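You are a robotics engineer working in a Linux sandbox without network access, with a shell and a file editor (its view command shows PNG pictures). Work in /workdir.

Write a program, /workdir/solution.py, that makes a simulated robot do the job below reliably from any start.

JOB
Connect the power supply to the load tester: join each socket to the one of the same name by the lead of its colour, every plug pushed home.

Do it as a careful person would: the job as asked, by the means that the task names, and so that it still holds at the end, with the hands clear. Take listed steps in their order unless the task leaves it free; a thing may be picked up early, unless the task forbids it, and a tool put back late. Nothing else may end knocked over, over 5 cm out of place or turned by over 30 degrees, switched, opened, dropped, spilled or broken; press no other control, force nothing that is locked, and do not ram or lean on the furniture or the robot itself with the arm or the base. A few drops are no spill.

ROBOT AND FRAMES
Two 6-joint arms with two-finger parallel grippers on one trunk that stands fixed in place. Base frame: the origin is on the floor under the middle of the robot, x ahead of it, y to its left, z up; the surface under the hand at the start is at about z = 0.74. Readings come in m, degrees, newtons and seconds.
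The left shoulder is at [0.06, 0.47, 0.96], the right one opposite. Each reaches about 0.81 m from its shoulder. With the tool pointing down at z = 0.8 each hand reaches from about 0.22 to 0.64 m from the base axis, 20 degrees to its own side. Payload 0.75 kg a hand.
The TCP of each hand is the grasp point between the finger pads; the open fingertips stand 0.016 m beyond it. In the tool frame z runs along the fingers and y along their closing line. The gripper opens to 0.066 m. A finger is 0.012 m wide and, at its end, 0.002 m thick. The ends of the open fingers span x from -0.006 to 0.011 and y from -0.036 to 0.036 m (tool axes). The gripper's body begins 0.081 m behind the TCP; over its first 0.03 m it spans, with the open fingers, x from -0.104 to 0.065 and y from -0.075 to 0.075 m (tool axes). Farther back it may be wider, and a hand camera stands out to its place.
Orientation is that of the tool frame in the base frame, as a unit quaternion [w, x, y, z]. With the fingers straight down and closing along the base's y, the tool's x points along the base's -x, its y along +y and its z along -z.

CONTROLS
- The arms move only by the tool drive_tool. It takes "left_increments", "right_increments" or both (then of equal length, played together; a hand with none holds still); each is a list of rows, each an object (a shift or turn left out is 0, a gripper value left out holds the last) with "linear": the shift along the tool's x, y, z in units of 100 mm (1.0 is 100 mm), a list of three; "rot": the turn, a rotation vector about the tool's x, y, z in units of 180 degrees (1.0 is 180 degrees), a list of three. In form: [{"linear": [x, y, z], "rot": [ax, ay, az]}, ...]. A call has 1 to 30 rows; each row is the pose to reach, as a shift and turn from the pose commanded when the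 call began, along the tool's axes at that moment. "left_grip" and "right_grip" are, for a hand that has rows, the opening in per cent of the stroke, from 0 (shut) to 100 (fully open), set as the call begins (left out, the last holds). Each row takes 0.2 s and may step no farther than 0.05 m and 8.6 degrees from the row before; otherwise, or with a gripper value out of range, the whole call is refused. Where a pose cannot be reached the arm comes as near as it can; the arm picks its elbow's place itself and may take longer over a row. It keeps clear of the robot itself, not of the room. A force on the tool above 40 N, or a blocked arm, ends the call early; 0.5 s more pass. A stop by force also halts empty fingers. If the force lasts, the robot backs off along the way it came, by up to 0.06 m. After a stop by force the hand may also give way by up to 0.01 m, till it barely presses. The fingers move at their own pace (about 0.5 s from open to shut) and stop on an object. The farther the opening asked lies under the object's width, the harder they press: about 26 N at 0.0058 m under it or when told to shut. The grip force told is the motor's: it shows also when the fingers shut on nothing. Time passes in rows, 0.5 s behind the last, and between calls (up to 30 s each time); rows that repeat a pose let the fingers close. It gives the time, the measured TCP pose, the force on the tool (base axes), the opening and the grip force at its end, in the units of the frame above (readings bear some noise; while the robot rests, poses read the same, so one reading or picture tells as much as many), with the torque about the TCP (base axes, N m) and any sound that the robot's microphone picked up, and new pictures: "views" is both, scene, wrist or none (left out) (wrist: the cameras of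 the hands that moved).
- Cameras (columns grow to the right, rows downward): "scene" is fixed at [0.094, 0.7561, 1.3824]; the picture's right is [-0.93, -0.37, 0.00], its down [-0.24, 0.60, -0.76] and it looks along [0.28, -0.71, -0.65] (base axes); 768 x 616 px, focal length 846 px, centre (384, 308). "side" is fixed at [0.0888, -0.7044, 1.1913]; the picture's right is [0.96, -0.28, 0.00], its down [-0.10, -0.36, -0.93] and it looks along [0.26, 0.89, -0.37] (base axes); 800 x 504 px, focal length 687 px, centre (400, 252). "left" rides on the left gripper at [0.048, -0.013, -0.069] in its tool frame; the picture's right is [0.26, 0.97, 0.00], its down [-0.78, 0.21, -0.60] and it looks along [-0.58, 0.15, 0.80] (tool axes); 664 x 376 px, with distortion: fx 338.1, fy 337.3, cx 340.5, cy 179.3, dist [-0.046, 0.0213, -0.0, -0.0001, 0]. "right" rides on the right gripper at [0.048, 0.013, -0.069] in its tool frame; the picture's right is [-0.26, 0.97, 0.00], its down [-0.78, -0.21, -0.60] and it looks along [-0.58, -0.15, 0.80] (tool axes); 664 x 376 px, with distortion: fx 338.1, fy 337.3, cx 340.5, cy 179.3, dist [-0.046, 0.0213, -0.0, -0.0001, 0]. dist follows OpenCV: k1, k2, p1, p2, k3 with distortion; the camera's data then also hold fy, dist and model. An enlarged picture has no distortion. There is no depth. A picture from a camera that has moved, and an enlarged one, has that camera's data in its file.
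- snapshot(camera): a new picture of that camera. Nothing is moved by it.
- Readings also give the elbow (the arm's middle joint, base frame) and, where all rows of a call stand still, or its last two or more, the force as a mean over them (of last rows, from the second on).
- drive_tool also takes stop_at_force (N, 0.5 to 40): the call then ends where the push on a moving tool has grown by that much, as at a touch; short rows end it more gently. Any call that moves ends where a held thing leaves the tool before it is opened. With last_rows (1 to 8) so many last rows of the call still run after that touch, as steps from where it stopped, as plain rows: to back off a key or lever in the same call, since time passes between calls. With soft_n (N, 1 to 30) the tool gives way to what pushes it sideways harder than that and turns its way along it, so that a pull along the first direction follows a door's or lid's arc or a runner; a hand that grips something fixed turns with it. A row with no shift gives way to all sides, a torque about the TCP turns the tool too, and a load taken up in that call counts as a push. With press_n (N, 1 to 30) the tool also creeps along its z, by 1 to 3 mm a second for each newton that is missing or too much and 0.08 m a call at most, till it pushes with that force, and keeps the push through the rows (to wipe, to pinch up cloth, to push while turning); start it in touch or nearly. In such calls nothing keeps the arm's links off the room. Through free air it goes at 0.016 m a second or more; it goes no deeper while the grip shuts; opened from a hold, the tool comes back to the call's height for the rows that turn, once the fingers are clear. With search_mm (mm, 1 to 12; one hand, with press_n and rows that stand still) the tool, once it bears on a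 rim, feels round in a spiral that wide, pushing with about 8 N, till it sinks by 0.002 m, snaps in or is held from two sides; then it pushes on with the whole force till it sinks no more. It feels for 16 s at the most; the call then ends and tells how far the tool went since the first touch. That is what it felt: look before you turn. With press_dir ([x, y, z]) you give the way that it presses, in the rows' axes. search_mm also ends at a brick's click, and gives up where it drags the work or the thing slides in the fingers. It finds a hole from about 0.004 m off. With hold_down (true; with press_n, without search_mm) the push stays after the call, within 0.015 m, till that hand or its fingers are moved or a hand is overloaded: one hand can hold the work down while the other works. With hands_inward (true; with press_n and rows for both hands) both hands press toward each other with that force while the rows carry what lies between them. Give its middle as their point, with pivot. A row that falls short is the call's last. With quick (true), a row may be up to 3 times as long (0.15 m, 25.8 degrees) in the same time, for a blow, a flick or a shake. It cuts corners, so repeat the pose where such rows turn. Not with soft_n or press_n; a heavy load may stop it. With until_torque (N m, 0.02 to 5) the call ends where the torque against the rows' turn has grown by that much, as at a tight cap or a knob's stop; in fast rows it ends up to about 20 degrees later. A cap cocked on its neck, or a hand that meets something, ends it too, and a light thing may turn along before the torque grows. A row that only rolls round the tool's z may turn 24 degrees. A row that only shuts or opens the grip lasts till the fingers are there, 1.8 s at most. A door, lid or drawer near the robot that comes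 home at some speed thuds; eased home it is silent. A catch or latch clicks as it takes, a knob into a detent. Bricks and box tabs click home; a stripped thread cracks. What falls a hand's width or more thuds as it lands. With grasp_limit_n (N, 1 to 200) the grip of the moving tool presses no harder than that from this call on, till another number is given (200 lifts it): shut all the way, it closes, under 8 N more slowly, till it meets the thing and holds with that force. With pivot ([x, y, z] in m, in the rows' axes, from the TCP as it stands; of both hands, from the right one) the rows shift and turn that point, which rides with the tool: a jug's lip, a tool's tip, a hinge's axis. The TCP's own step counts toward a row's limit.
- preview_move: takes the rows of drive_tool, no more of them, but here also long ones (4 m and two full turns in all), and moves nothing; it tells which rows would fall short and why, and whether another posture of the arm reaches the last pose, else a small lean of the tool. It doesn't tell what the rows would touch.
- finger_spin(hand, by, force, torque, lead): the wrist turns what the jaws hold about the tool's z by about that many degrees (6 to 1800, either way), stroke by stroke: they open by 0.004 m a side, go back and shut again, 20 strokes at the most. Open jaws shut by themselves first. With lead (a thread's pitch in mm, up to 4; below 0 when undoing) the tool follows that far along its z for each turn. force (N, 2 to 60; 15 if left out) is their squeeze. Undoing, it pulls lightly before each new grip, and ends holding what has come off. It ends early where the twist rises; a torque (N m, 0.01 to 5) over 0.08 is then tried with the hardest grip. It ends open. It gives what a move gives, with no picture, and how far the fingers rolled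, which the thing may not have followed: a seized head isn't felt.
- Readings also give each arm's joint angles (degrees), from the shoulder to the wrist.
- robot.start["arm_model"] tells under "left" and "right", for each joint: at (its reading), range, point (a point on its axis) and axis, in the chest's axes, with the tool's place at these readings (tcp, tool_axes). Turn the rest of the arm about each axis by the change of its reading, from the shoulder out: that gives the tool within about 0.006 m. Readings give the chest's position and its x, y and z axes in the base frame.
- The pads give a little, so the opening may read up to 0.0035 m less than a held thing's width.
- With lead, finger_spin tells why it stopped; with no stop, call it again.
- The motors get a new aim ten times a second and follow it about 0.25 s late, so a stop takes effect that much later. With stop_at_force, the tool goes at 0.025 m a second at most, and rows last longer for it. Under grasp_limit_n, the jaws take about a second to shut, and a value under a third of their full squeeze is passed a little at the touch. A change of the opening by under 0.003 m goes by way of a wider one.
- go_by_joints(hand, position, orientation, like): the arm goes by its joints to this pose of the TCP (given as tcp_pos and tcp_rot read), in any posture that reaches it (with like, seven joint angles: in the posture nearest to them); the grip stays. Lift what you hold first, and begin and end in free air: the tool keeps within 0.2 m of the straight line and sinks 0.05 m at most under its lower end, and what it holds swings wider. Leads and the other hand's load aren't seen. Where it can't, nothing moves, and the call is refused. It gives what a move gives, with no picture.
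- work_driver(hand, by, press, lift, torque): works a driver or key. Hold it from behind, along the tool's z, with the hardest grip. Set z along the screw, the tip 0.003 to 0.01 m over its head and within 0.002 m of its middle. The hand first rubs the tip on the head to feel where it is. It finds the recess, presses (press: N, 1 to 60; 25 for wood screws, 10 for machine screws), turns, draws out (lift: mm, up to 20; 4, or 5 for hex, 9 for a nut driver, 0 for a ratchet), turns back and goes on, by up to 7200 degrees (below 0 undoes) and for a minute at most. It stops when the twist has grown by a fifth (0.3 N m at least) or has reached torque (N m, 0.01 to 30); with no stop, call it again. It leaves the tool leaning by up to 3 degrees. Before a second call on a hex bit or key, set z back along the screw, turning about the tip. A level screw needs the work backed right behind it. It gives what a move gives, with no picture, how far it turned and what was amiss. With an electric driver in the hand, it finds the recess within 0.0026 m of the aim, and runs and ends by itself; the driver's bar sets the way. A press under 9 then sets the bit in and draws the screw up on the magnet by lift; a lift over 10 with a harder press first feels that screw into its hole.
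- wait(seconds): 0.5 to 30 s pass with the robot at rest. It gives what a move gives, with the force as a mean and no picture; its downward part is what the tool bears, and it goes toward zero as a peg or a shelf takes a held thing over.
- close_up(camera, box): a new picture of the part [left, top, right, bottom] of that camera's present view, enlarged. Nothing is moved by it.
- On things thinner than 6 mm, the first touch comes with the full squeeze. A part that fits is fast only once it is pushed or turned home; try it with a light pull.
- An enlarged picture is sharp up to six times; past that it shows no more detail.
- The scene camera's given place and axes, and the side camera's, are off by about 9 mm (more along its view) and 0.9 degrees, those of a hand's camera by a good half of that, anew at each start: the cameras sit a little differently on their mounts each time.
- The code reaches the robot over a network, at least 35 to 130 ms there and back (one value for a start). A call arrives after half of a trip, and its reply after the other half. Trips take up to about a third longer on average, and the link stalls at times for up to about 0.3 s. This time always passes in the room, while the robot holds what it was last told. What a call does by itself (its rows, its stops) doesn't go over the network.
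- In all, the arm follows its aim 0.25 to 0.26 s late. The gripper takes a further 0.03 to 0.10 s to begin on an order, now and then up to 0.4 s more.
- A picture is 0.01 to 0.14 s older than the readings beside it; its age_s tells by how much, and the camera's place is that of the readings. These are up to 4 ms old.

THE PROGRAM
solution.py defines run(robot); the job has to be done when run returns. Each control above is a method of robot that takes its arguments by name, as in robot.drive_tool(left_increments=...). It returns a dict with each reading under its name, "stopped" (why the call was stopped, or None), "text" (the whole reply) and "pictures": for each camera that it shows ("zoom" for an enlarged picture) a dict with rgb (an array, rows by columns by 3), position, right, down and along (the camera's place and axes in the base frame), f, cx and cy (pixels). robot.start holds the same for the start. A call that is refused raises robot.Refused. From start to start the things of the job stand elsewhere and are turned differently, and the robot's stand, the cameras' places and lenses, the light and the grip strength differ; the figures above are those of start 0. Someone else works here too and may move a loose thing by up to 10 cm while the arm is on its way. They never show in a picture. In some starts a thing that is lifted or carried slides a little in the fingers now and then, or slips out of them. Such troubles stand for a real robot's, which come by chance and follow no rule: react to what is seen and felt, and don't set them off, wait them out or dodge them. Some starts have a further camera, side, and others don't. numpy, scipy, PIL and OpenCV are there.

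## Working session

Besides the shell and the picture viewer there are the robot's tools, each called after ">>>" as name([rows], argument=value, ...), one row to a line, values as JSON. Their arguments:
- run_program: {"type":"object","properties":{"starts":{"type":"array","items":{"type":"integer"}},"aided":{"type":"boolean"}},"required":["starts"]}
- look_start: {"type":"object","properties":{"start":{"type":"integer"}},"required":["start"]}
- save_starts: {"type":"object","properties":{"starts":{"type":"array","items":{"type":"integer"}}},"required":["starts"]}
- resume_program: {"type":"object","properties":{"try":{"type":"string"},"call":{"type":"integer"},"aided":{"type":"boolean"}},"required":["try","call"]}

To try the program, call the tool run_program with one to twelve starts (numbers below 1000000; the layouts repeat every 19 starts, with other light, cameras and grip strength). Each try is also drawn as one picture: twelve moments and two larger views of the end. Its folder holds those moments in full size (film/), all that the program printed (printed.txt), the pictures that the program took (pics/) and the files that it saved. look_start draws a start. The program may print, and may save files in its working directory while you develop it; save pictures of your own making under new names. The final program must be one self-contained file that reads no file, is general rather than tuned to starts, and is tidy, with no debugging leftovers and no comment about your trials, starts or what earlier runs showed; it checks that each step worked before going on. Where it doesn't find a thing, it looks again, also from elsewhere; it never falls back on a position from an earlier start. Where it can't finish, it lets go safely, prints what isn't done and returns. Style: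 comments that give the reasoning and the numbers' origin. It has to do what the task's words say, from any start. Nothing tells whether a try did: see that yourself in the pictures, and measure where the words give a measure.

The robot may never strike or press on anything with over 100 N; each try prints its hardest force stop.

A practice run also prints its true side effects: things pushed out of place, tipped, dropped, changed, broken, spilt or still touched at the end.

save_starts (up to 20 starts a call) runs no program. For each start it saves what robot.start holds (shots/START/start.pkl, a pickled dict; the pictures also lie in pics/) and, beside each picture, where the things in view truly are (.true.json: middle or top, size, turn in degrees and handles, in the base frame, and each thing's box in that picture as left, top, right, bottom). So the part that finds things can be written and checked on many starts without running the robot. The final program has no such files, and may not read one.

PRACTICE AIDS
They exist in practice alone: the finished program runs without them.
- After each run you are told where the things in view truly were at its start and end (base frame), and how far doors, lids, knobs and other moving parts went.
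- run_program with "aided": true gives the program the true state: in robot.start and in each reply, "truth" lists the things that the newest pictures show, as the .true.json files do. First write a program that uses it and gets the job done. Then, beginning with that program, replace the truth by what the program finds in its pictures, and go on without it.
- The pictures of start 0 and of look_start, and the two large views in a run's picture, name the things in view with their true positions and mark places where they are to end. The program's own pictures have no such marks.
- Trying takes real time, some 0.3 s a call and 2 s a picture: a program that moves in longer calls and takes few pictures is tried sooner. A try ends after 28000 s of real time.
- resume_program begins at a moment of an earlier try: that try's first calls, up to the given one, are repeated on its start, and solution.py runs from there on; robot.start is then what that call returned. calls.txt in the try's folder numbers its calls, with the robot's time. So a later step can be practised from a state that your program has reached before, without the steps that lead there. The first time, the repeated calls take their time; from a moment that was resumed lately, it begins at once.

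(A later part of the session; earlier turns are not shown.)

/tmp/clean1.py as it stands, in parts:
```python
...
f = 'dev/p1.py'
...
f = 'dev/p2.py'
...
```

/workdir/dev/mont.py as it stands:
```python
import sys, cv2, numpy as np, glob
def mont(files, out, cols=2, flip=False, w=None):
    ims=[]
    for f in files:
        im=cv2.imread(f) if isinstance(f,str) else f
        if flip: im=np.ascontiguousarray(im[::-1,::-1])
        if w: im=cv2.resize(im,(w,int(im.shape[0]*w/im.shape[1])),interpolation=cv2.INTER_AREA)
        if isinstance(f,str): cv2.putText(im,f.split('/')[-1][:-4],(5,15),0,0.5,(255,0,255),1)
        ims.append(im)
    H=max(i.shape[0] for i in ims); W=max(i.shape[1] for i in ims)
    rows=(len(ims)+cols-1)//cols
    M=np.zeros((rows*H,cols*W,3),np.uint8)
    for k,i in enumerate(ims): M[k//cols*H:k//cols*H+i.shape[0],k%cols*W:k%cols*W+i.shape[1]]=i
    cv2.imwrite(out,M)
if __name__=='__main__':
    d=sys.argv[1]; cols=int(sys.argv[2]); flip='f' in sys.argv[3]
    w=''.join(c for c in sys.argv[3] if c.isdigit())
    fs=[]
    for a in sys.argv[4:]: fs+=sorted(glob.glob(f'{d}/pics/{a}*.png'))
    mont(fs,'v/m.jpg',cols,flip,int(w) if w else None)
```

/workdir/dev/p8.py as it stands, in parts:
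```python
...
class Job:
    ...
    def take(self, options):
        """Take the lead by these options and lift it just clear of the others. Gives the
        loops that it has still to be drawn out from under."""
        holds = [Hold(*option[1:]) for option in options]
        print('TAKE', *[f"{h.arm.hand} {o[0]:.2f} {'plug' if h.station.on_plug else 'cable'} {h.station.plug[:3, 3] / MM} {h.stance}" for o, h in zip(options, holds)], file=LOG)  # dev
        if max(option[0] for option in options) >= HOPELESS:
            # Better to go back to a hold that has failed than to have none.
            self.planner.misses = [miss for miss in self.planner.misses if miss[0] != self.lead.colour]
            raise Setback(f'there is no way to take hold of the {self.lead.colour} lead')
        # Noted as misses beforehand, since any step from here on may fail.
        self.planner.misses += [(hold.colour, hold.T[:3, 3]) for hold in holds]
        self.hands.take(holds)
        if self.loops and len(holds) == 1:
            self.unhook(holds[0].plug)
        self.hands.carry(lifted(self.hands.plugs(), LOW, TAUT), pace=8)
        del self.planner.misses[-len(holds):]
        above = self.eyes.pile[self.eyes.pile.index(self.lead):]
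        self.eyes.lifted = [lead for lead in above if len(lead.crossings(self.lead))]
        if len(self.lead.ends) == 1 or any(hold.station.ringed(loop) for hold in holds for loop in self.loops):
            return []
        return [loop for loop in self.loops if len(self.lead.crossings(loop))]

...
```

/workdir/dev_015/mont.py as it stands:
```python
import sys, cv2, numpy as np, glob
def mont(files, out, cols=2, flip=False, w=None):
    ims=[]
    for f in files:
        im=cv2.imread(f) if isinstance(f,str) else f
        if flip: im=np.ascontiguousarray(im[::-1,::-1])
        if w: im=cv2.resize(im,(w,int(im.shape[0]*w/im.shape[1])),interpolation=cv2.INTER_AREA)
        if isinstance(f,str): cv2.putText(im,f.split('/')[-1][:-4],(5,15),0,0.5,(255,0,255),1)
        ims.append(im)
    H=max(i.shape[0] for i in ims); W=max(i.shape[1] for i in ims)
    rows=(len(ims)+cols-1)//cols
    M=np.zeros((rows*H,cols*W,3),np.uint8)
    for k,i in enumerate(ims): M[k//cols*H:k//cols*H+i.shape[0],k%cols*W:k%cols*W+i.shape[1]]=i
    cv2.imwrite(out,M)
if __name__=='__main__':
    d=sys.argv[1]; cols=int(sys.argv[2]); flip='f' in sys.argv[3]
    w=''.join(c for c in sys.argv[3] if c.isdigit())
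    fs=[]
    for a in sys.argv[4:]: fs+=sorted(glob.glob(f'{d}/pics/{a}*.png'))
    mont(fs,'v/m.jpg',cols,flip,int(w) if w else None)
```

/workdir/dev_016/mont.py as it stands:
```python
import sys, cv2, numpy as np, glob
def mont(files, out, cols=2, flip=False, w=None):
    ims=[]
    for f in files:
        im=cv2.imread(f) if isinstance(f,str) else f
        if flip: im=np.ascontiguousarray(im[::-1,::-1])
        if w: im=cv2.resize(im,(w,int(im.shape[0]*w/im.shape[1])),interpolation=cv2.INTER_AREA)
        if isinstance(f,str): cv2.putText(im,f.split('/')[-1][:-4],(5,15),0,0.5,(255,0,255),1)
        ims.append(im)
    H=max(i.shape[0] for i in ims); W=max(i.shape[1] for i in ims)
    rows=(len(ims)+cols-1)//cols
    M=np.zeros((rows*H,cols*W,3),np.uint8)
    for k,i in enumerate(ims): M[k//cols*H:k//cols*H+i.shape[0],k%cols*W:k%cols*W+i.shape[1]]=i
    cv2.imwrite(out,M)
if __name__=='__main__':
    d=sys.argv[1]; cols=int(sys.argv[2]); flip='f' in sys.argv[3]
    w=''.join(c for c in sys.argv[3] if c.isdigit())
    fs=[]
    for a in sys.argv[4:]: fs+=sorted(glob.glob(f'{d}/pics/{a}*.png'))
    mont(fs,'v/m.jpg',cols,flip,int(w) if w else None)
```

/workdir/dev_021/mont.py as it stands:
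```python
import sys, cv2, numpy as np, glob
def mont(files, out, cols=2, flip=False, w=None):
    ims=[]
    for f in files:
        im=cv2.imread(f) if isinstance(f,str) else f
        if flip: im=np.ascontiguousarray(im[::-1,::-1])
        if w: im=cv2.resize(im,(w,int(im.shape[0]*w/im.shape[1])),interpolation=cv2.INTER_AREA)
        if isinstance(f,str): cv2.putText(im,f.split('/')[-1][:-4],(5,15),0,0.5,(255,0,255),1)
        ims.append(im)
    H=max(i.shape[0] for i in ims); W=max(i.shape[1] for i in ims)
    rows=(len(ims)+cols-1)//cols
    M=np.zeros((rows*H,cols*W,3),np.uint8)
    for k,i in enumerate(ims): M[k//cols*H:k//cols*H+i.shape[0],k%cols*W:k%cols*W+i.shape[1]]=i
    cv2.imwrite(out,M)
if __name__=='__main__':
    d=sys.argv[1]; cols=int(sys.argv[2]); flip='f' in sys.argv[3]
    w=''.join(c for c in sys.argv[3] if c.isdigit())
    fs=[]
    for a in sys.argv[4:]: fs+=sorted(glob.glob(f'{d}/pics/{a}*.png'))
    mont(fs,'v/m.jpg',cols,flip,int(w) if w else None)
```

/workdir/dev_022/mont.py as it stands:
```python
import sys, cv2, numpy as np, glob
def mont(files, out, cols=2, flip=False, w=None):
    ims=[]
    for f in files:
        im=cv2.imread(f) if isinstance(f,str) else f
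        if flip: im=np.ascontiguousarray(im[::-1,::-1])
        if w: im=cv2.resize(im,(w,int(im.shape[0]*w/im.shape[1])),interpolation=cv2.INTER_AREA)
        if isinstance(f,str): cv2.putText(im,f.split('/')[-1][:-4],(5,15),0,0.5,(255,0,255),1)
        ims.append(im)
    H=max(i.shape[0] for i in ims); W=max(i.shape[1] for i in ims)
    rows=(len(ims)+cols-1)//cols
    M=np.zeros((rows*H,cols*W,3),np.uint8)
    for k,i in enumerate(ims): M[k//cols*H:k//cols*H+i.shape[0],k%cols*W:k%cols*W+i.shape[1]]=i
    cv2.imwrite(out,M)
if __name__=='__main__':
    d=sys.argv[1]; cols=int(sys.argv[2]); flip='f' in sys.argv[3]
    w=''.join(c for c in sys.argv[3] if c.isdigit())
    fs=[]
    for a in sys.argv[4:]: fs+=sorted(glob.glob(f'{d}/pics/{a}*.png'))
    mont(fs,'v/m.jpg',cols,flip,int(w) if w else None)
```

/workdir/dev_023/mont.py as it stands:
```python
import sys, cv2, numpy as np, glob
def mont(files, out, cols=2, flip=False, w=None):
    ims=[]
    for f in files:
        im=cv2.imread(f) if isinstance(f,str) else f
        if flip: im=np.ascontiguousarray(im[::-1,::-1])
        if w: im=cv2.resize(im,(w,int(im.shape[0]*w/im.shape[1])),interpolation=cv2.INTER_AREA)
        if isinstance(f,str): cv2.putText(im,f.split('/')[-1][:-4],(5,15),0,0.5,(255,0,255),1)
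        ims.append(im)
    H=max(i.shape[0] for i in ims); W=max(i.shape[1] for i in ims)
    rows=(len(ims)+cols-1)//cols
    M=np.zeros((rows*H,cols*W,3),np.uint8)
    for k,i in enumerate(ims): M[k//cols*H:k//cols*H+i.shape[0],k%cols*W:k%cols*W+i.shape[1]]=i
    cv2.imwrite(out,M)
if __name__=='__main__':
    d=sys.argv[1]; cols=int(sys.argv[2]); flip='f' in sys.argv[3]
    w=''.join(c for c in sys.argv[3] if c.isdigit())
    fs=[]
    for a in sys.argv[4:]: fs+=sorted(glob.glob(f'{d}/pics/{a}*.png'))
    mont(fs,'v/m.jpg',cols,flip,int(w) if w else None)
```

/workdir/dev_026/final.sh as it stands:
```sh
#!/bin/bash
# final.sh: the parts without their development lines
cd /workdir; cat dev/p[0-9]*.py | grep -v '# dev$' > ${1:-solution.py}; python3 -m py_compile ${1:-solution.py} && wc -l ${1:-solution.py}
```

```bash
cd /workdir; d=runs/045_start1022; grep -v "^  plug\|^inspect\|^EDGE\|drive$\|^refit\|^GAPS" $d/log.txt | cut -c1-170 | head -50; python3 - <<'EOF'
import sys,glob; sys.path.insert(0,'dev')
from mont import mont
import cv2, os, numpy as np
d='runs/045_start1022/'
fs=sorted(glob.glob(d+'pics/*.png'))
single=[f for f in fs if sum(g.split('/')[-1][:3]==f.split('/')[-1][:3] for g in fs)==1]
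print([f[-14:] for f in single])
mont([np.ascontiguousarray(cv2.imread(f)[::-1,::-1]) for f in sorted(glob.glob(d+'chart*'))]+single,'v/m.jpg',3,True,560)
EOF
```

```text
#1 t=810.7 drive ['right', 'left']
#2 t=813.0 drive ['right', 'left']
#3 t=815.3 drive ['right', 'left']
LEAD yellow [True, True] [465.  305.1 801.9  -0.6   0.    0. ] [410.7  23.8 746.5 -43.    0.    0. ]
PLAN y+ 2.5 y None
#4 t=826.4 drive ['right', 'left']
#5 t=830.5 drive ['right', 'left']
TAKE left 2.50 plug [2. 0. 2.] (24, 0, 0)
#7 t=None snaps ['left'] taken: 
#8 t=838.0 drive ['left']
down left [ 0.6 -0.4  0.6 -0.   0.2  0.3] [406.5  29.1 746.2] [-3.   2.2  1.2]
shut left 20.5 [ 0.1  1.9  1.1 -0.1 -0.1 -0. ]
SETBACK the yellow plug lay under a loop
#16 t=852.2 drive ['right', 'left']
#17 t=854.5 drive ['right', 'left']
#18 t=856.8 drive ['right', 'left']
#20 t=None snaps ['right'] taken: 
LEAD yellow [True, True] [465.  305.1 801.9  -0.6   0.    0. ] [391.4  45.5 752.4 -42.8   9.5  13. ]
PLAN y+ 4.48 y None
#21 t=880.9 drive ['right', 'left']
#22 t=884.7 drive ['right', 'left']
TAKE left 4.48 plug [2. 0. 2.] (24, 0, 0)
#24 t=None snaps ['left'] taken: 
#25 t=892.4 drive ['left']
down left [-2.6 -1.8 -3.   0.  -0.4  0.1] [394.   46.5 749.7] [-1.7  0.   9.7]
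shut left 20.8 [-1.4  2.1 -3.6  0.2  0.3 -0. ]
SETBACK the yellow plug lay under a loop
#37 t=911.4 drive ['right', 'left']
#38 t=913.6 drive ['right', 'left']
#39 t=915.9 drive ['right', 'left']
LEAD yellow [True, True] [465.  305.1 801.9  -0.6   0.    0. ] [375.1  60.4 746.5 -46.5   0.    0. ]
PLAN y+> 3.18 y> y [465.  305.1]
TAKE left 1.18 cable [96.   0.   6.5] (6, 0, 0)
#41 t=None snaps ['left'] taken: 
#42 t=927.9 drive ['left']
down left [-0.1 -0.8 -0.6  0.1  0.2  0.3] [304.3 123.9 740.6] [-2.8  5.3  5.9]
shut left 4.6 [-0.4 -0.8 -0.2  0.1 -0.2  0. ]
SETBACK the yellow plug lay under a loop
real 252s, in calls 219s, calls 53
['s/412_left.png', 's/413_left.png', '/426_right.png', 's/430_left.png', 's/431_left.png', 's/448_left.png', 's/449_left.png']
```

View /workdir/v/m.jpg

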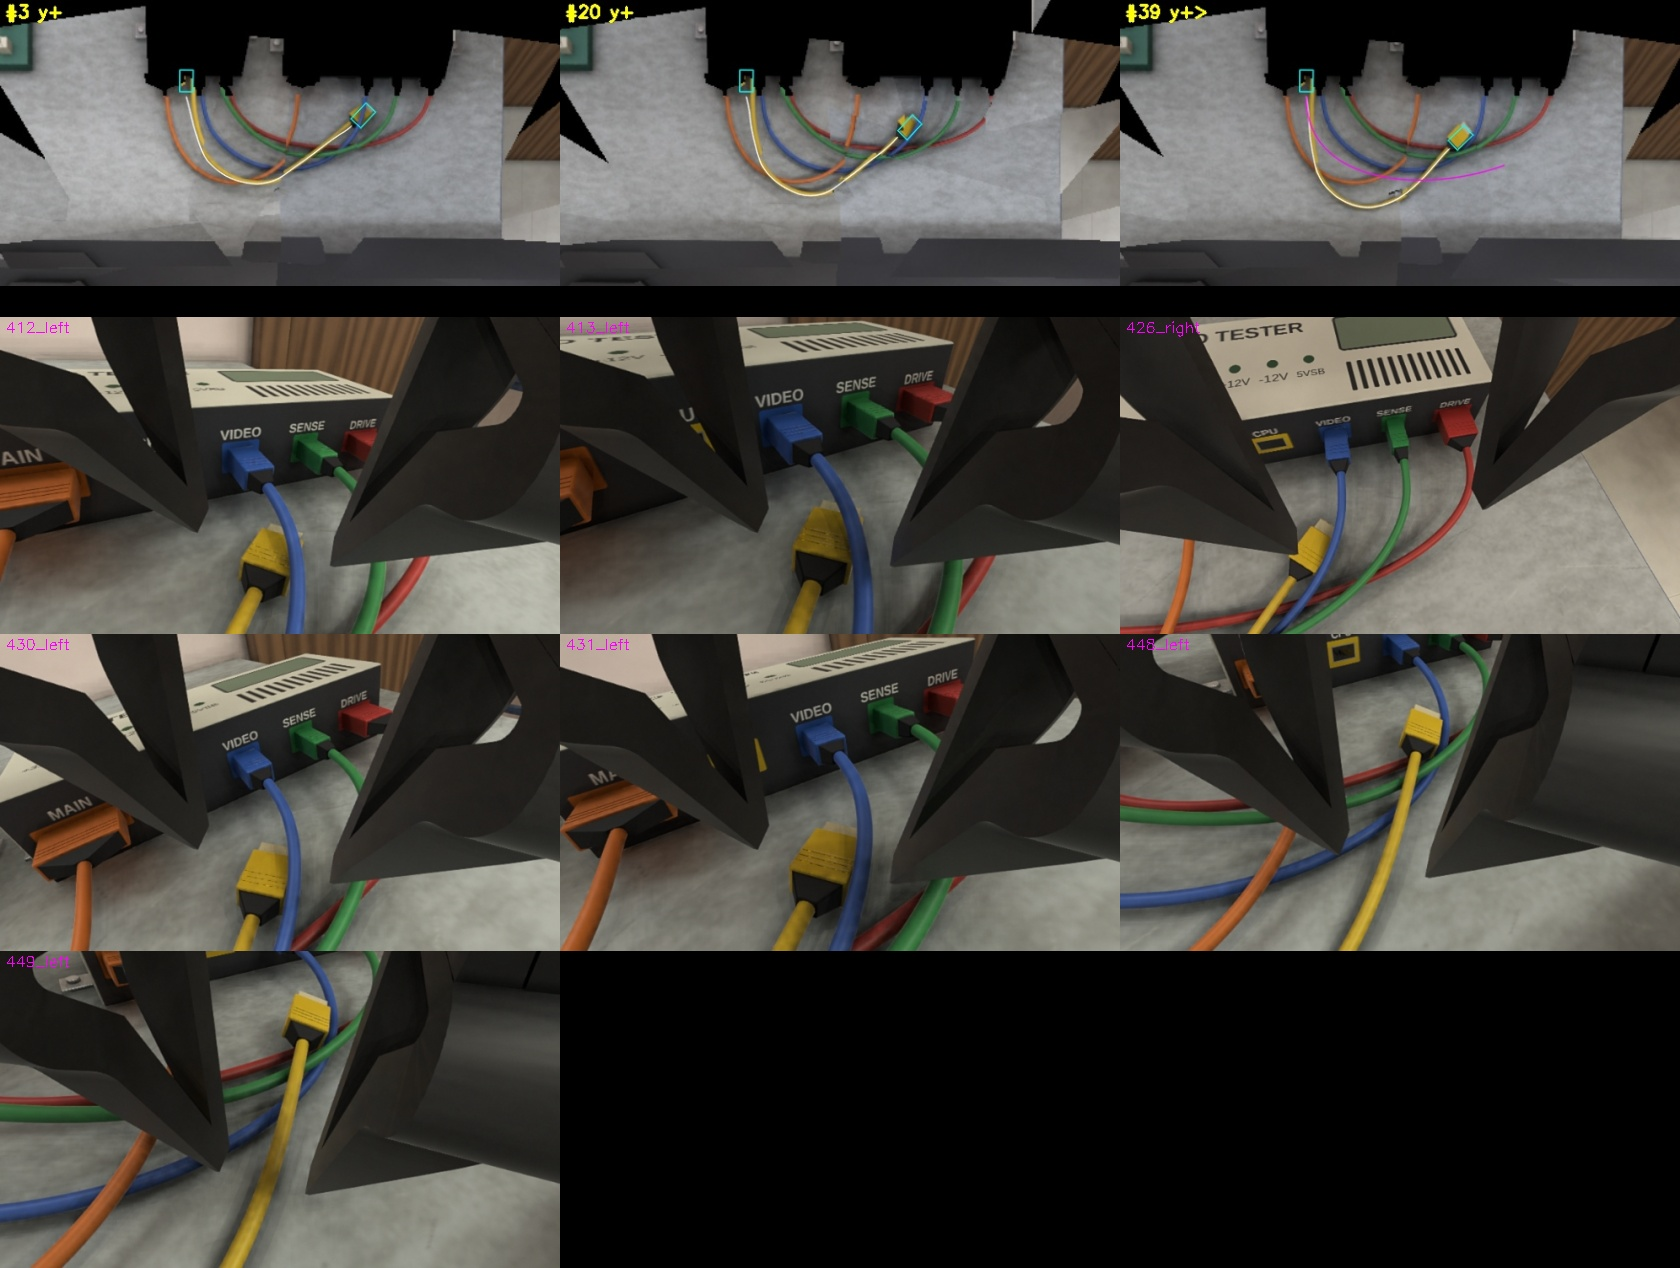

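```bash
cd /workdir && sed -i 's/        if self.loops and len(holds) == 1:/        if self.loops and len(holds) == 1 and holds[0].station.on_plug:/' dev/p8.py && bash dev/final.sh && python3 dev/lint.py solution.py && grep -n "LOG\|STORY\|# dev\|open(\|truth\|REPLAY" solution.py; awk 'length>120' solution.py | wc -l; mkdir -p dev_027 && cp dev/p[0-9].py dev/rec.py dev/*.sh dev_027/ && cp solution.py dev_027/final.py; sed -n 1,15p solution.py; grep -n "def unhook" -B14 -A14 solution.py
```

```text
2369 solution.py
unused globals []
attrs never read []
methods never used []
unused in edges {'eye'}
109 """One arm's kinematics, from the model that the robot gives at the start."""
2072 LOW, TAUT = 0.02, 3 * MM  # the same two for a lead that runs under a loop: a lying plug is 13 mm high
2161 """If a loop runs over the held plug, draw the plug back along the table and let go, to take it anew.
0
"""Connect the power supply to the load tester by five leads with latching plugs.

The sockets leave about 1.5 mm of play and the arms' readings are off by far more, so all is
done by the hands' cameras:

1. Both panels are found by their coloured frames and seen from several sides. That gives
   the boxes' poses and the errors of the arms.
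2. The table is looked over for the plugs, the run of each cable and which lies on which.
3. A planner picks the next lead to plug in, or to lay aside if it is in the way.
4. Each hand takes one plug, steers it to its socket with both in one picture, and pushes
   till the latch snaps. Then it goes on from 2, as it does after any slip or miss.
5. Every plug is inspected in its socket, and pushed again if it stands out.

Lengths are in metres and angles in radians, unless a comment or a factor MM or DEG says otherwise.
"""
2146-            raise Setback(f'there is no way to take hold of the {self.lead.colour} lead')
2147-        # Noted as misses beforehand, since any step from here on may fail.
2148-        self.planner.misses += [(hold.colour, hold.T[:3, 3]) for hold in holds]
2149-        self.hands.take(holds)
2150-        if self.loops and len(holds) == 1 and holds[0].station.on_plug:
2151-            self.unhook(holds[0].plug)
2152-        self.hands.carry(lifted(self.hands.plugs(), LOW, TAUT), pace=8)
2153-        del self.planner.misses[-len(holds):]
2154-        above = self.eyes.pile[self.eyes.pile.index(self.lead):]
2155-        self.eyes.lifted = [lead for lead in above if len(lead.crossings(self.lead))]
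2156-        if len(self.lead.ends) == 1 or any(hold.station.ringed(loop) for hold in holds for loop in self.loops):
2157-            return []
2158-        return [loop for loop in self.loops if len(self.lead.crossings(loop))]
2159-
2160:    def unhook(self, plug):
2161-        """If a loop runs over the held plug, draw the plug back along the table and let go, to take it anew.
2162-        Such a loop is shut in between the fingers, and lifting would pull it out of its socket.
2163-        The margin is a cable's radius and the doubt about a loop's shape."""
2164-        margin = RADIUS + self.loops[0].blur
2165-        x, y, z = place(inverse(plug), np.concatenate([loop.cable for loop in self.loops])).T
2166-        over = (x > -margin) & (np.abs(y) < WIDTH[self.lead.colour] / 2 * MM + margin) & (z > 0)
2167-        way = NOSE + margin - x[over].min(initial=1)
2168-        if way > 0:
2169-            self.hands.carry(lifted([plug] * 2, 2 * MM, 2 * way), pace=5, touching=True)
2170-            self.hands.let_go(self.hands.holds)
2171-            self.planner.misses.pop()
2172-            raise Setback(f'the {self.lead.colour} plug lay under a loop')
2173-
2174-    def draw_out(self, loops):
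```

>>> run_program(starts=[5016,5018,5019,5021,5024,5026,5027,5028,5029,5031,5032,5033])

```text
start 5016: the program ran to its end; ended at 791 s after 348 calls; force stops 0; side effects: none; picture: runs/046_start5016/film.png
truly, at the start (base frame, m): orange test lead middle [0.228, 0.101, 0.744]; orange block plug middle [0.236, 0.322, 0.746], turned -2.0 degrees; orange block plug middle [0.22, -0.12, 0.746], turned 178.0 degrees; blue test lead middle [0.322, 0.131, 0.744]; blue block plug middle [0.37, 0.347, 0.746], turned -13.0 degrees; blue block plug middle [0.274, -0.084, 0.746], turned 167.0 degrees; red test lead middle [0.341, 0.033, 0.746]; red block plug middle [0.312, 0.251, 0.747], turned 11.0 degrees; red block plug middle [0.354, -0.188, 0.746], turned -178.0 degrees; yellow test lead middle [0.451, 0.016, 0.744]; yellow block plug middle [0.457, 0.237, 0.746], turned -1.0 degrees; yellow block plug middle [0.432, -0.204, 0.746], turned 172.0 degrees; green test lead middle [0.44, 0.098, 0.746]; green block plug middle [0.43, 0.319, 0.746], turned 0.0 degrees; green block plug middle [0.458, -0.122, 0.747], turned -175.0 degrees
truly, at the end (base frame, m): orange test lead middle [0.351, 0.182, 0.761]; orange block plug middle [0.457, 0.291, 0.767], turned -90.0 degrees; orange block plug middle [0.457, 0.073, 0.768], turned -90.0 degrees; blue test lead middle [0.362, 0.104, 0.754]; blue block plug middle [0.457, 0.239, 0.767], turned -89.0 degrees; blue block plug middle [0.457, -0.031, 0.768], turned -90.0 degrees; red test lead middle [0.378, 0.034, 0.755]; red block plug middle [0.457, 0.193, 0.766], turned -90.0 degrees; red block plug middle [0.457, -0.127, 0.768], turned -91.0 degrees; yellow test lead middle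 [0.356, 0.139, 0.775]; yellow block plug middle [0.457, 0.259, 0.802], turned -90.0 degrees; yellow block plug middle [0.457, 0.017, 0.768], turned -90.0 degrees; green test lead middle [0.369, 0.07, 0.768]; green block plug middle [0.457, 0.215, 0.802], turned -89.0 degrees; green block plug middle [0.457, -0.077, 0.768], turned -90.0 degrees; one key cap middle [0.5, 0.538, 0.754], turned -90.0 degrees
All ten plugs are home.

start 5018: the program ran to its end; ended at 700 s after 329 calls; force stops 0; side effects: none; picture: runs/046_start5018/film.png
truly, at the start (base frame, m): orange test lead middle [0.281, 0.045, 0.744]; orange block plug middle [0.271, 0.266, 0.746], turned 3.0 degrees; orange block plug middle [0.292, -0.175, 0.746], turned -177.0 degrees; blue test lead middle [0.404, 0.138, 0.744]; blue block plug middle [0.453, 0.353, 0.747], turned -12.0 degrees; blue block plug middle [0.357, -0.078, 0.75], turned 168.0 degrees; red test lead middle [0.354, -0.028, 0.744]; red block plug middle [0.375, 0.192, 0.746], turned -6.0 degrees; red block plug middle [0.335, -0.248, 0.746], turned 174.0 degrees; yellow test lead middle [0.504, -0.025, 0.744]; yellow block plug middle [0.505, 0.196, 0.746], turned 1.0 degrees; yellow block plug middle [0.499, -0.246, 0.746], turned 179.0 degrees; green test lead middle [0.471, 0.092, 0.744]; green block plug middle [0.489, 0.313, 0.746], turned -5.0 degrees; green block plug middle [0.452, -0.128, 0.746], turned 175.0 degrees
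truly, at the end (base frame, m): orange test lead middle [0.4, 0.133, 0.762]; orange block plug middle [0.507, 0.241, 0.767], turned -90.0 degrees; orange block plug middle [0.506, 0.023, 0.769], turned -91.0 degrees; blue test lead middle [0.412, 0.054, 0.753]; blue block plug middle [0.507, 0.189, 0.766], turned -90.0 degrees; blue block plug middle [0.507, -0.081, 0.768], turned -91.0 degrees; red test lead middle [0.426, -0.015, 0.759]; red block plug middle [0.507, 0.143, 0.766], turned -90.0 degrees; red block plug middle [0.506, -0.176, 0.768], turned -93.0 degrees; yellow test lead middle [0.406, 0.088, 0.775]; yellow block plug middle [0.507, 0.209, 0.802], turned -90.0 degrees; yellow block plug middle [0.507, -0.033, 0.768], turned -90.0 degrees; green test lead middle [0.419, 0.02, 0.77]; green block plug middle [0.507, 0.165, 0.802], turned -90.0 degrees; green block plug middle [0.507, -0.127, 0.768], turned -91.0 degrees; one key cap middle [0.55, 0.488, 0.754], turned -90.0 degrees
All ten plugs are home.

start 5019: the program ran to its end; ended at 670 s after 301 calls; force stops 0; side effects: none; picture: runs/046_start5019/film.png
truly, at the start (base frame, m): orange test lead middle [0.222, -0.028, 0.744]; orange block plug middle [0.231, 0.193, 0.746], turned -3.0 degrees; orange block plug middle [0.215, -0.249, 0.746], turned 175.0 degrees; blue test lead middle [0.258, 0.062, 0.746]; blue block plug middle [0.31, 0.277, 0.746], turned -9.0 degrees; blue block plug middle [0.19, -0.147, 0.747], turned 161.0 degrees; red test lead middle [0.397, 0.137, 0.744]; red block plug middle [0.465, 0.347, 0.746], turned -16.0 degrees; red block plug middle [0.333, -0.075, 0.746], turned 167.0 degrees; yellow test lead middle [0.408, 0.035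, 0.746]; yellow block plug middle [0.334, 0.243, 0.747], turned 24.0 degrees; yellow block plug middle [0.451, -0.181, 0.746], turned -174.0 degrees; green test lead middle [0.373, -0.026, 0.744]; green block plug middle [0.443, 0.182, 0.746], turned -24.0 degrees; green block plug middle [0.339, -0.243, 0.746], turned 176.0 degrees
truly, at the end (base frame, m): orange test lead middle [0.351, 0.131, 0.761]; orange block plug middle [0.457, 0.241, 0.767], turned -90.0 degrees; orange block plug middle [0.457, 0.023, 0.769], turned -90.0 degrees; blue test lead middle [0.362, 0.054, 0.753]; blue block plug middle [0.457, 0.189, 0.766], turned -89.0 degrees; blue block plug middle [0.457, -0.081, 0.768], turned -90.0 degrees; red test lead middle [0.378, -0.017, 0.755]; red block plug middle [0.457, 0.143, 0.766], turned -89.0 degrees; red block plug middle [0.457, -0.177, 0.768], turned -90.0 degrees; yellow test lead middle [0.356, 0.089, 0.774]; yellow block plug middle [0.457, 0.209, 0.802], turned -90.0 degrees; yellow block plug middle [0.457, -0.033, 0.768], turned -90.0 degrees; green test lead middle [0.37, 0.02, 0.768]; green block plug middle [0.457, 0.165, 0.802], turned -89.0 degrees; green block plug middle [0.457, -0.127, 0.768], turned -90.0 degrees; one key cap middle [0.5, 0.488, 0.754], turned -90.0 degrees
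All ten plugs are home.

start 5021: the program ran to its end; ended at 649 s after 296 calls; force stops 0; side effects: none; picture: runs/046_start5021/film.png
truly, at the start (base frame, m): orange test lead middle [0.229, 0.082, 0.744]; orange block plug middle [0.232, 0.303, 0.746], turned -1.0 degrees; orange block plug middle [0.226, -0.138, 0.746], turned 179.0 degrees; blue test lead middle [0.3, 0.12, 0.744]; blue block plug middle [0.318, 0.34, 0.746], turned -4.0 degrees; blue block plug middle [0.275, -0.1, 0.746], turned 171.0 degrees; red test lead middle [0.309, -0.015, 0.744]; red block plug middle [0.333, 0.205, 0.746], turned -7.0 degrees; red block plug middle [0.278, -0.233, 0.746], turned 169.0 degrees; yellow test lead middle [0.379, 0.108, 0.744]; yellow block plug middle [0.406, 0.328, 0.746], turned -7.0 degrees; yellow block plug middle [0.352, -0.111, 0.746], turned 173.0 degrees; green test lead middle [0.425, 0.031, 0.744]; green block plug middle [0.436, 0.252, 0.746], turned -3.0 degrees; green block plug middle [0.413, -0.19, 0.746], turned 177.0 degrees
truly, at the end (base frame, m): orange test lead middle [0.352, 0.132, 0.754]; orange block plug middle [0.457, 0.241, 0.766], turned -90.0 degrees; orange block plug middle [0.457, 0.023, 0.768], turned -90.0 degrees; blue test lead middle [0.362, 0.054, 0.754]; blue block plug middle [0.457, 0.189, 0.766], turned -90.0 degrees; blue block plug middle [0.457, -0.081, 0.768], turned -90.0 degrees; red test lead middle [0.377, -0.017, 0.762]; red block plug middle [0.457, 0.143, 0.766], turned -89.0 degrees; red block plug middle [0.457, -0.177, 0.768], turned -90.0 degrees; yellow test lead middle [0.357, 0.09, 0.768]; yellow block plug middle [0.457, 0.209, 0.802], turned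 -90.0 degrees; yellow block plug middle [0.457, -0.033, 0.768], turned -90.0 degrees; green test lead middle [0.368, 0.019, 0.775]; green block plug middle [0.457, 0.165, 0.802], turned -90.0 degrees; green block plug middle [0.457, -0.127, 0.768], turned -90.0 degrees; one key cap middle [0.5, 0.488, 0.754], turned -90.0 degrees
All ten plugs are home.

start 5024: the program ran to its end; ended at 610 s after 284 calls; force stops 0; side effects: none; picture: runs/046_start5024/film.png
truly, at the start (base frame, m): orange test lead middle [0.275, 0.0, 0.744]; orange block plug middle [0.259, 0.22, 0.746], turned 4.0 degrees; orange block plug middle [0.29, -0.221, 0.746], turned -176.0 degrees; blue test lead middle [0.346, 0.128, 0.744]; blue block plug middle [0.373, 0.347, 0.746], turned -7.0 degrees; blue block plug middle [0.32, -0.091, 0.746], turned 173.0 degrees; red test lead middle [0.384, -0.018, 0.744]; red block plug middle [0.376, 0.203, 0.746], turned 2.0 degrees; red block plug middle [0.393, -0.238, 0.746], turned -178.0 degrees; yellow test lead middle [0.414, 0.055, 0.744]; yellow block plug middle [0.411, 0.276, 0.746], turned 1.0 degrees; yellow block plug middle [0.417, -0.166, 0.746], turned -179.0 degrees; green test lead middle [0.5, 0.099, 0.744]; green block plug middle [0.489, 0.319, 0.746], turned 9.0 degrees; green block plug middle [0.49, -0.122, 0.746], turned 176.0 degrees; five key cap middle [0.592, 0.488, 0.754], turned -90.0 degrees
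truly, at the end (base frame, m): orange test lead middle [0.401, 0.132, 0.761]; orange block plug middle [0.507, 0.241, 0.767], turned -90.0 degrees; orange block plug middle [0.507, 0.023, 0.768], turned -90.0 degrees; blue test lead middle [0.412, 0.054, 0.754]; blue block plug middle [0.507, 0.189, 0.767], turned -89.0 degrees; blue block plug middle [0.507, -0.081, 0.768], turned -91.0 degrees; red test lead middle [0.427, -0.017, 0.759]; red block plug middle [0.507, 0.143, 0.766], turned -89.0 degrees; red block plug middle [0.507, -0.177, 0.768], turned -90.0 degrees; yellow test lead middle [0.406, 0.089, 0.774]; yellow block plug middle [0.507, 0.209, 0.802], turned -90.0 degrees; yellow block plug middle [0.507, -0.033, 0.768], turned -90.0 degrees; green test lead middle [0.419, 0.02, 0.77]; green block plug middle [0.507, 0.165, 0.802], turned -90.0 degrees; green block plug middle [0.507, -0.127, 0.768], turned -90.0 degrees; five key cap middle [0.592, 0.488, 0.754], turned -90.0 degrees
Setback: the right hand has no proper hold on the yellow lead.
All ten plugs are home.

start 5026: the program ran to its end; ended at 741 s after 336 calls; force stops 0; side effects: none; picture: runs/046_start5026/film.png
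truly, at the start (base frame, m): orange test lead middle [0.233, -0.032, 0.744]; orange block plug middle [0.223, 0.189, 0.746], turned 2.0 degrees; orange block plug middle [0.242, -0.253, 0.746], turned -178.0 degrees; blue test lead middle [0.286, 0.109, 0.744]; blue block plug middle [0.271, 0.329, 0.746], turned 4.0 degrees; blue block plug middle [0.3, -0.112, 0.746], turned -176.0 degrees; red test lead middle [0.321, -0.019, 0.744]; red block plug middle [0.327, 0.202, 0.746], turned -2.0 degrees; red block plug middle [0.315, -0.239, 0.746], turned 178.0 degrees; yellow test lead middle [0.446, 0.08, 0.744]; yellow block plug middle [0.443, 0.301, 0.746], turned 1.0 degrees; yellow block plug middle [0.449, -0.141, 0.746], turned -179.0 degrees; green test lead middle [0.416, -0.003, 0.744]; green block plug middle [0.408, 0.218, 0.746], turned 2.0 degrees; green block plug middle [0.423, -0.224, 0.746], turned -178.0 degrees
truly, at the end (base frame, m): orange test lead middle [0.351, 0.132, 0.761]; orange block plug middle [0.457, 0.241, 0.767], turned -90.0 degrees; orange block plug middle [0.457, 0.023, 0.768], turned -90.0 degrees; blue test lead middle [0.362, 0.054, 0.754]; blue block plug middle [0.457, 0.189, 0.766], turned -90.0 degrees; blue block plug middle [0.457, -0.081, 0.768], turned -90.0 degrees; red test lead middle [0.378, -0.017, 0.755]; red block plug middle [0.457, 0.143, 0.766], turned -89.0 degrees; red block plug middle [0.457, -0.177, 0.768], turned -90.0 degrees; yellow test lead middle [0.355, 0.088, 0.774]; yellow block plug middle [0.457, 0.209, 0.802], turned -89.0 degrees; yellow block plug middle [0.457, -0.033, 0.768], turned -90.0 degrees; green test lead middle [0.369, 0.021, 0.769]; green block plug middle [0.457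, 0.165, 0.802], turned -90.0 degrees; green block plug middle [0.457, -0.127, 0.768], turned -91.0 degrees; key drying rack middle [0.546, 0.53, 0.746], turned -90.0 degrees
Setback: stopped in row 8 (right hand): the held thing left the tool; the commanded pose is now the measured one.
Setback: the right hand has no proper hold on the yellow lead.
All ten plugs are home.

start 5027: the program ran to its end; ended at 626 s after 282 calls; force stops 0; side effects: none; picture: runs/046_start5027/film.png
truly, at the start (base frame, m): orange test lead middle [0.292, 0.134, 0.744]; orange block plug middle [0.311, 0.354, 0.746], turned -3.0 degrees; orange block plug middle [0.286, -0.086, 0.746], turned -174.0 degrees; blue test lead middle [0.33, 0.064, 0.744]; blue block plug middle [0.291, 0.28, 0.747], turned 16.0 degrees; blue block plug middle [0.331, -0.155, 0.746], turned 175.0 degrees; red test lead middle [0.388, -0.003, 0.744]; red block plug middle [0.438, 0.21, 0.75], turned -20.0 degrees; red block plug middle [0.388, -0.221, 0.746], turned -170.0 degrees; yellow test lead middle [0.435, 0.11, 0.744]; yellow block plug middle [0.459, 0.33, 0.746], turned -4.0 degrees; yellow block plug middle [0.414, -0.11, 0.746], turned 176.0 degrees; green test lead middle [0.401, 0.032, 0.748]; green block plug middle [0.256, 0.197, 0.747], turned 47.0 degrees; green block plug middle [0.508, -0.158, 0.746], turned -159.0 degrees
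truly, at the end (base frame, m): orange test lead middle [0.401, 0.132, 0.755]; orange block plug middle [0.507, 0.241, 0.766], turned -90.0 degrees; orange block plug middle [0.507, 0.023, 0.768], turned -90.0 degrees; blue test lead middle [0.412, 0.054, 0.753]; blue block plug middle [0.507, 0.189, 0.766], turned -90.0 degrees; blue block plug middle [0.507, -0.081, 0.768], turned -90.0 degrees; red test lead middle [0.427, -0.016, 0.762]; red block plug middle [0.507, 0.143, 0.766], turned -90.0 degrees; red block plug middle [0.507, -0.177, 0.768], turned -90.0 degrees; yellow test lead middle [0.407, 0.089, 0.768]; yellow block plug middle [0.507, 0.209, 0.802], turned -90.0 degrees; yellow block plug middle [0.507, -0.033, 0.768], turned -90.0 degrees; green test lead middle [0.418, 0.019, 0.776]; green block plug middle [0.507, 0.165, 0.802], turned -90.0 degrees; green block plug middle [0.507, -0.127, 0.768], turned -90.0 degrees; one key cap middle [0.55, 0.488, 0.754], turned -90.0 degrees
All ten plugs are home.

start 5028: the program ran to its end; ended at 734 s after 325 calls; force stops 0; side effects: none; picture: runs/046_start5028/film.png
truly, at the start (base frame, m): orange test lead middle [0.273, 0.053, 0.744]; orange block plug middle [0.284, 0.274, 0.746], turned -3.0 degrees; orange block plug middle [0.261, -0.167, 0.746], turned 177.0 degrees; blue test lead middle [0.373, 0.124, 0.744]; blue block plug middle [0.383, 0.345, 0.746], turned -3.0 degrees; blue block plug middle [0.369, -0.097, 0.746], turned -179.0 degrees; red test lead middle [0.351, 0.029, 0.744]; red block plug middle [0.362, 0.25, 0.746], turned -2.0 degrees; red block plug middle [0.348, -0.192, 0.746], turned -177.0 degrees; yellow test lead middle [0.51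, 0.163, 0.744]; yellow block plug middle [0.514, 0.384, 0.746], turned -1.0 degrees; yellow block plug middle [0.505, -0.058, 0.746], turned 179.0 degrees; green test lead middle [0.448, 0.098, 0.744]; green block plug middle [0.452, 0.318, 0.746], turned -1.0 degrees; green block plug middle [0.444, -0.123, 0.746], turned 179.0 degrees
truly, at the end (base frame, m): orange test lead middle [0.401, 0.181, 0.76]; orange block plug middle [0.507, 0.291, 0.766], turned -90.0 degrees; orange block plug middle [0.507, 0.073, 0.768], turned -90.0 degrees; blue test lead middle [0.412, 0.104, 0.754]; blue block plug middle [0.507, 0.239, 0.766], turned -90.0 degrees; blue block plug middle [0.507, -0.031, 0.768], turned -90.0 degrees; red test lead middle [0.428, 0.033, 0.757]; red block plug middle [0.507, 0.193, 0.766], turned -90.0 degrees; red block plug middle [0.507, -0.127, 0.768], turned -91.0 degrees; yellow test lead middle [0.405, 0.139, 0.775]; yellow block plug middle [0.507, 0.259, 0.802], turned -90.0 degrees; yellow block plug middle [0.507, 0.017, 0.769], turned -90.0 degrees; green test lead middle [0.419, 0.071, 0.769]; green block plug middle [0.507, 0.215, 0.802], turned -90.0 degrees; green block plug middle [0.507, -0.077, 0.768], turned -91.0 degrees; one key cap middle [0.55, 0.538, 0.754], turned -90.0 degrees
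Setback: stopped in row 4 (right hand): the held thing left the tool; the commanded pose is now the measured one.
All ten plugs are home.

start 5029: the program ran to its end; ended at 740 s after 341 calls; force stops 0; side effects: none; picture: runs/046_start5029/film.png
truly, at the start (base frame, m): orange test lead middle [0.247, -0.085, 0.744]; orange block plug middle [0.258, 0.135, 0.746], turned -3.0 degrees; orange block plug middle [0.236, -0.306, 0.746], turned 177.0 degrees; blue test lead middle [0.408, 0.025, 0.747]; blue block plug middle [0.371, 0.243, 0.746], turned 8.0 degrees; blue block plug middle [0.454, -0.191, 0.747], turned -167.0 degrees; red test lead middle [0.346, -0.059, 0.744]; red block plug middle [0.336, 0.162, 0.746], turned 4.0 degrees; red block plug middle [0.363, -0.279, 0.746], turned -174.0 degrees; yellow test lead middle [0.428, 0.066, 0.744]; yellow block plug middle [0.476, 0.282, 0.746], turned -10.0 degrees; yellow block plug middle [0.375, -0.148, 0.746], turned 167.0 degrees; green test lead middle [0.419, -0.05, 0.746]; green block plug middle [0.367, 0.162, 0.747], turned 111.0 degrees; green block plug middle [0.425, -0.27, 0.747], turned -92.0 degrees
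truly, at the end (base frame, m): orange test lead middle [0.351, 0.081, 0.761]; orange block plug middle [0.457, 0.191, 0.766], turned -90.0 degrees; orange block plug middle [0.457, -0.027, 0.769], turned -90.0 degrees; blue test lead middle [0.362, 0.004, 0.753]; blue block plug middle [0.457, 0.139, 0.766], turned -90.0 degrees; blue block plug middle [0.457, -0.131, 0.768], turned -90.0 degrees; red test lead middle [0.377, -0.067, 0.76]; red block plug middle [0.457, 0.093, 0.766], turned -89.0 degrees; red block plug middle [0.457, -0.227, 0.768], turned -90.0 degrees; yellow test lead middle [0.355, 0.039, 0.775]; yellow block plug middle [0.457, 0.159, 0.802], turned -90.0 degrees; yellow block plug middle [0.457, -0.083, 0.768], turned -90.0 degrees; green test lead middle [0.368, -0.03, 0.771]; green block plug middle [0.457, 0.115, 0.802], turned -36.0 degrees; green block plug middle [0.457, -0.177, 0.768], turned 93.0 degrees; one key cap middle [0.5, 0.438, 0.754], turned -90.0 degrees
Setback: stopped in row 8 (right hand): the held thing left the tool; the commanded pose is now the measured one.
All ten plugs are home.

start 5031: the program ran to its end; ended at 895 s after 375 calls; force stops 0; side effects: none; picture: runs/046_start5031/film.png
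truly, at the start (base frame, m): orange test lead middle [0.228, 0.118, 0.744]; orange block plug middle [0.234, 0.339, 0.746], turned -2.0 degrees; orange block plug middle [0.222, -0.103, 0.746], turned 178.0 degrees; blue test lead middle [0.321, 0.217, 0.744]; blue block plug middle [0.332, 0.438, 0.746], turned -4.0 degrees; blue block plug middle [0.316, -0.004, 0.746], turned -179.0 degrees; red test lead middle [0.305, 0.077, 0.744]; red block plug middle [0.321, 0.297, 0.752], turned -6.0 degrees; red block plug middle [0.293, -0.144, 0.746], turned 176.0 degrees; yellow test lead middle [0.428, 0.144, 0.746]; yellow block plug middle [0.458, 0.361, 0.746], turned -2.0 degrees; yellow block plug middle [0.363, -0.066, 0.747], turned 157.0 degrees; green test lead middle [0.413, 0.084, 0.744]; green block plug middle [0.391, 0.304, 0.746], turned 4.0 degrees; green block plug middle [0.428, -0.136, 0.746], turned -178.0 degrees; one key cap middle [0.5, 0.588, 0.754], turned -90.0 degrees
truly, at the end (base frame, m): orange test lead middle [0.351, 0.232, 0.761]; orange block plug middle [0.457, 0.341, 0.767], turned -90.0 degrees; orange block plug middle [0.457, 0.123, 0.769], turned -90.0 degrees; blue test lead middle [0.362, 0.154, 0.754]; blue block plug middle [0.457, 0.289, 0.766], turned -90.0 degrees; blue block plug middle [0.457, 0.019, 0.768], turned -90.0 degrees; red test lead middle [0.378, 0.083, 0.755]; red block plug middle [0.457, 0.243, 0.766], turned -89.0 degrees; red block plug middle [0.457, -0.077, 0.768], turned -90.0 degrees; yellow test lead middle [0.355, 0.189, 0.775]; yellow block plug middle [0.457, 0.309, 0.802], turned -90.0 degrees; yellow block plug middle [0.457, 0.067, 0.769], turned -90.0 degrees; green test lead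 middle [0.369, 0.119, 0.769]; green block plug middle [0.457, 0.264, 0.802], turned -88.0 degrees; green block plug middle [0.457, -0.027, 0.768], turned -90.0 degrees; one key cap middle [0.5, 0.588, 0.754], turned -90.0 degrees
All ten plugs are home.

start 5032: the program ran to its end; ended at 657 s after 303 calls; force stops 0; side effects: none; picture: runs/046_start5032/film.png
truly, at the start (base frame, m): orange test lead middle [0.27, 0.179, 0.744]; orange block plug middle [0.264, 0.4, 0.746], turned 2.0 degrees; orange block plug middle [0.276, -0.042, 0.746], turned -178.0 degrees; blue test lead middle [0.343, 0.181, 0.746]; blue block plug middle [0.313, 0.399, 0.746], turned 6.0 degrees; blue block plug middle [0.399, -0.032, 0.755], turned -158.0 degrees; red test lead middle [0.363, 0.052, 0.744]; red block plug middle [0.374, 0.272, 0.746], turned -3.0 degrees; red block plug middle [0.342, -0.168, 0.746], turned 173.0 degrees; yellow test lead middle [0.408, 0.147, 0.744]; yellow block plug middle [0.414, 0.368, 0.746], turned -2.0 degrees; yellow block plug middle [0.401, -0.074, 0.746], turned 178.0 degrees; green test lead middle [0.455, 0.099, 0.744]; green block plug middle [0.466, 0.32, 0.746], turned -3.0 degrees; green block plug middle [0.444, -0.121, 0.746], turned 177.0 degrees; one key cap middle [0.55, 0.588, 0.754], turned -90.0 degrees
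truly, at the end (base frame, m): orange test lead middle [0.401, 0.232, 0.76]; orange block plug middle [0.507, 0.341, 0.766], turned -90.0 degrees; orange block plug middle [0.507, 0.123, 0.769], turned -90.0 degrees; blue test lead middle [0.412, 0.154, 0.753]; blue block plug middle [0.507, 0.289, 0.766], turned -90.0 degrees; blue block plug middle [0.507, 0.019, 0.768], turned -90.0 degrees; red test lead middle [0.427, 0.083, 0.759]; red block plug middle [0.507, 0.243, 0.766], turned -88.0 degrees; red block plug middle [0.507, -0.077, 0.768], turned -91.0 degrees; yellow test lead middle [0.405, 0.19, 0.774]; yellow block plug middle [0.507, 0.309, 0.802], turned -89.0 degrees; yellow block plug middle [0.507, 0.068, 0.768], turned -92.0 degrees; green test lead middle [0.419, 0.12, 0.769]; green block plug middle [0.507, 0.265, 0.802], turned -89.0 degrees; green block plug middle [0.507, -0.027, 0.768], turned -90.0 degrees; one key cap middle [0.55, 0.588, 0.754], turned -90.0 degrees
All ten plugs are home.

start 5033: the program ran to its end; ended at 665 s after 295 calls; force stops 0; side effects: none; picture: runs/046_start5033/film.png
truly, at the start (base frame, m): orange test lead middle [0.228, -0.103, 0.744]; orange block plug middle [0.218, 0.118, 0.746], turned -3.0 degrees; orange block plug middle [0.24, -0.323, 0.746], turned 178.0 degrees; blue test lead middle [0.277, -0.05, 0.745]; blue block plug middle [0.296, 0.166, 0.746], turned 5.0 degrees; blue block plug middle [0.201, -0.255, 0.747], turned 153.0 degrees; red test lead middle [0.334, -0.11, 0.744]; red block plug middle [0.317, 0.11, 0.746], turned 6.0 degrees; red block plug middle [0.363, -0.329, 0.746], turned -167.0 degrees; yellow test lead middle [0.378, -0.02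, 0.744]; yellow block plug middle [0.384, 0.201, 0.746], turned -3.0 degrees; yellow block plug middle [0.386, -0.241, 0.746], turned -176.0 degrees; green test lead middle [0.436, -0.089, 0.744]; green block plug middle [0.411, 0.131, 0.746], turned 6.0 degrees; green block plug middle [0.46, -0.308, 0.746], turned -174.0 degrees
truly, at the end (base frame, m): orange test lead middle [0.351, 0.032, 0.761]; orange block plug middle [0.457, 0.141, 0.767], turned -90.0 degrees; orange block plug middle [0.457, -0.077, 0.769], turned -90.0 degrees; blue test lead middle [0.362, -0.046, 0.754]; blue block plug middle [0.457, 0.089, 0.767], turned -90.0 degrees; blue block plug middle [0.457, -0.181, 0.768], turned -90.0 degrees; red test lead middle [0.378, -0.118, 0.755]; red block plug middle [0.457, 0.043, 0.766], turned -89.0 degrees; red block plug middle [0.457, -0.277, 0.768], turned -90.0 degrees; yellow test lead middle [0.356, -0.011, 0.775]; yellow block plug middle [0.457, 0.109, 0.802], turned -90.0 degrees; yellow block plug middle [0.457, -0.133, 0.768], turned -90.0 degrees; green test lead middle [0.369, -0.08, 0.768]; green block plug middle [0.457, 0.065, 0.802], turned -89.0 degrees; green block plug middle [0.457, -0.227, 0.768], turned -90.0 degrees; five key cap middle [0.542, 0.388, 0.754], turned -90.0 degrees
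All ten plugs are home.
```

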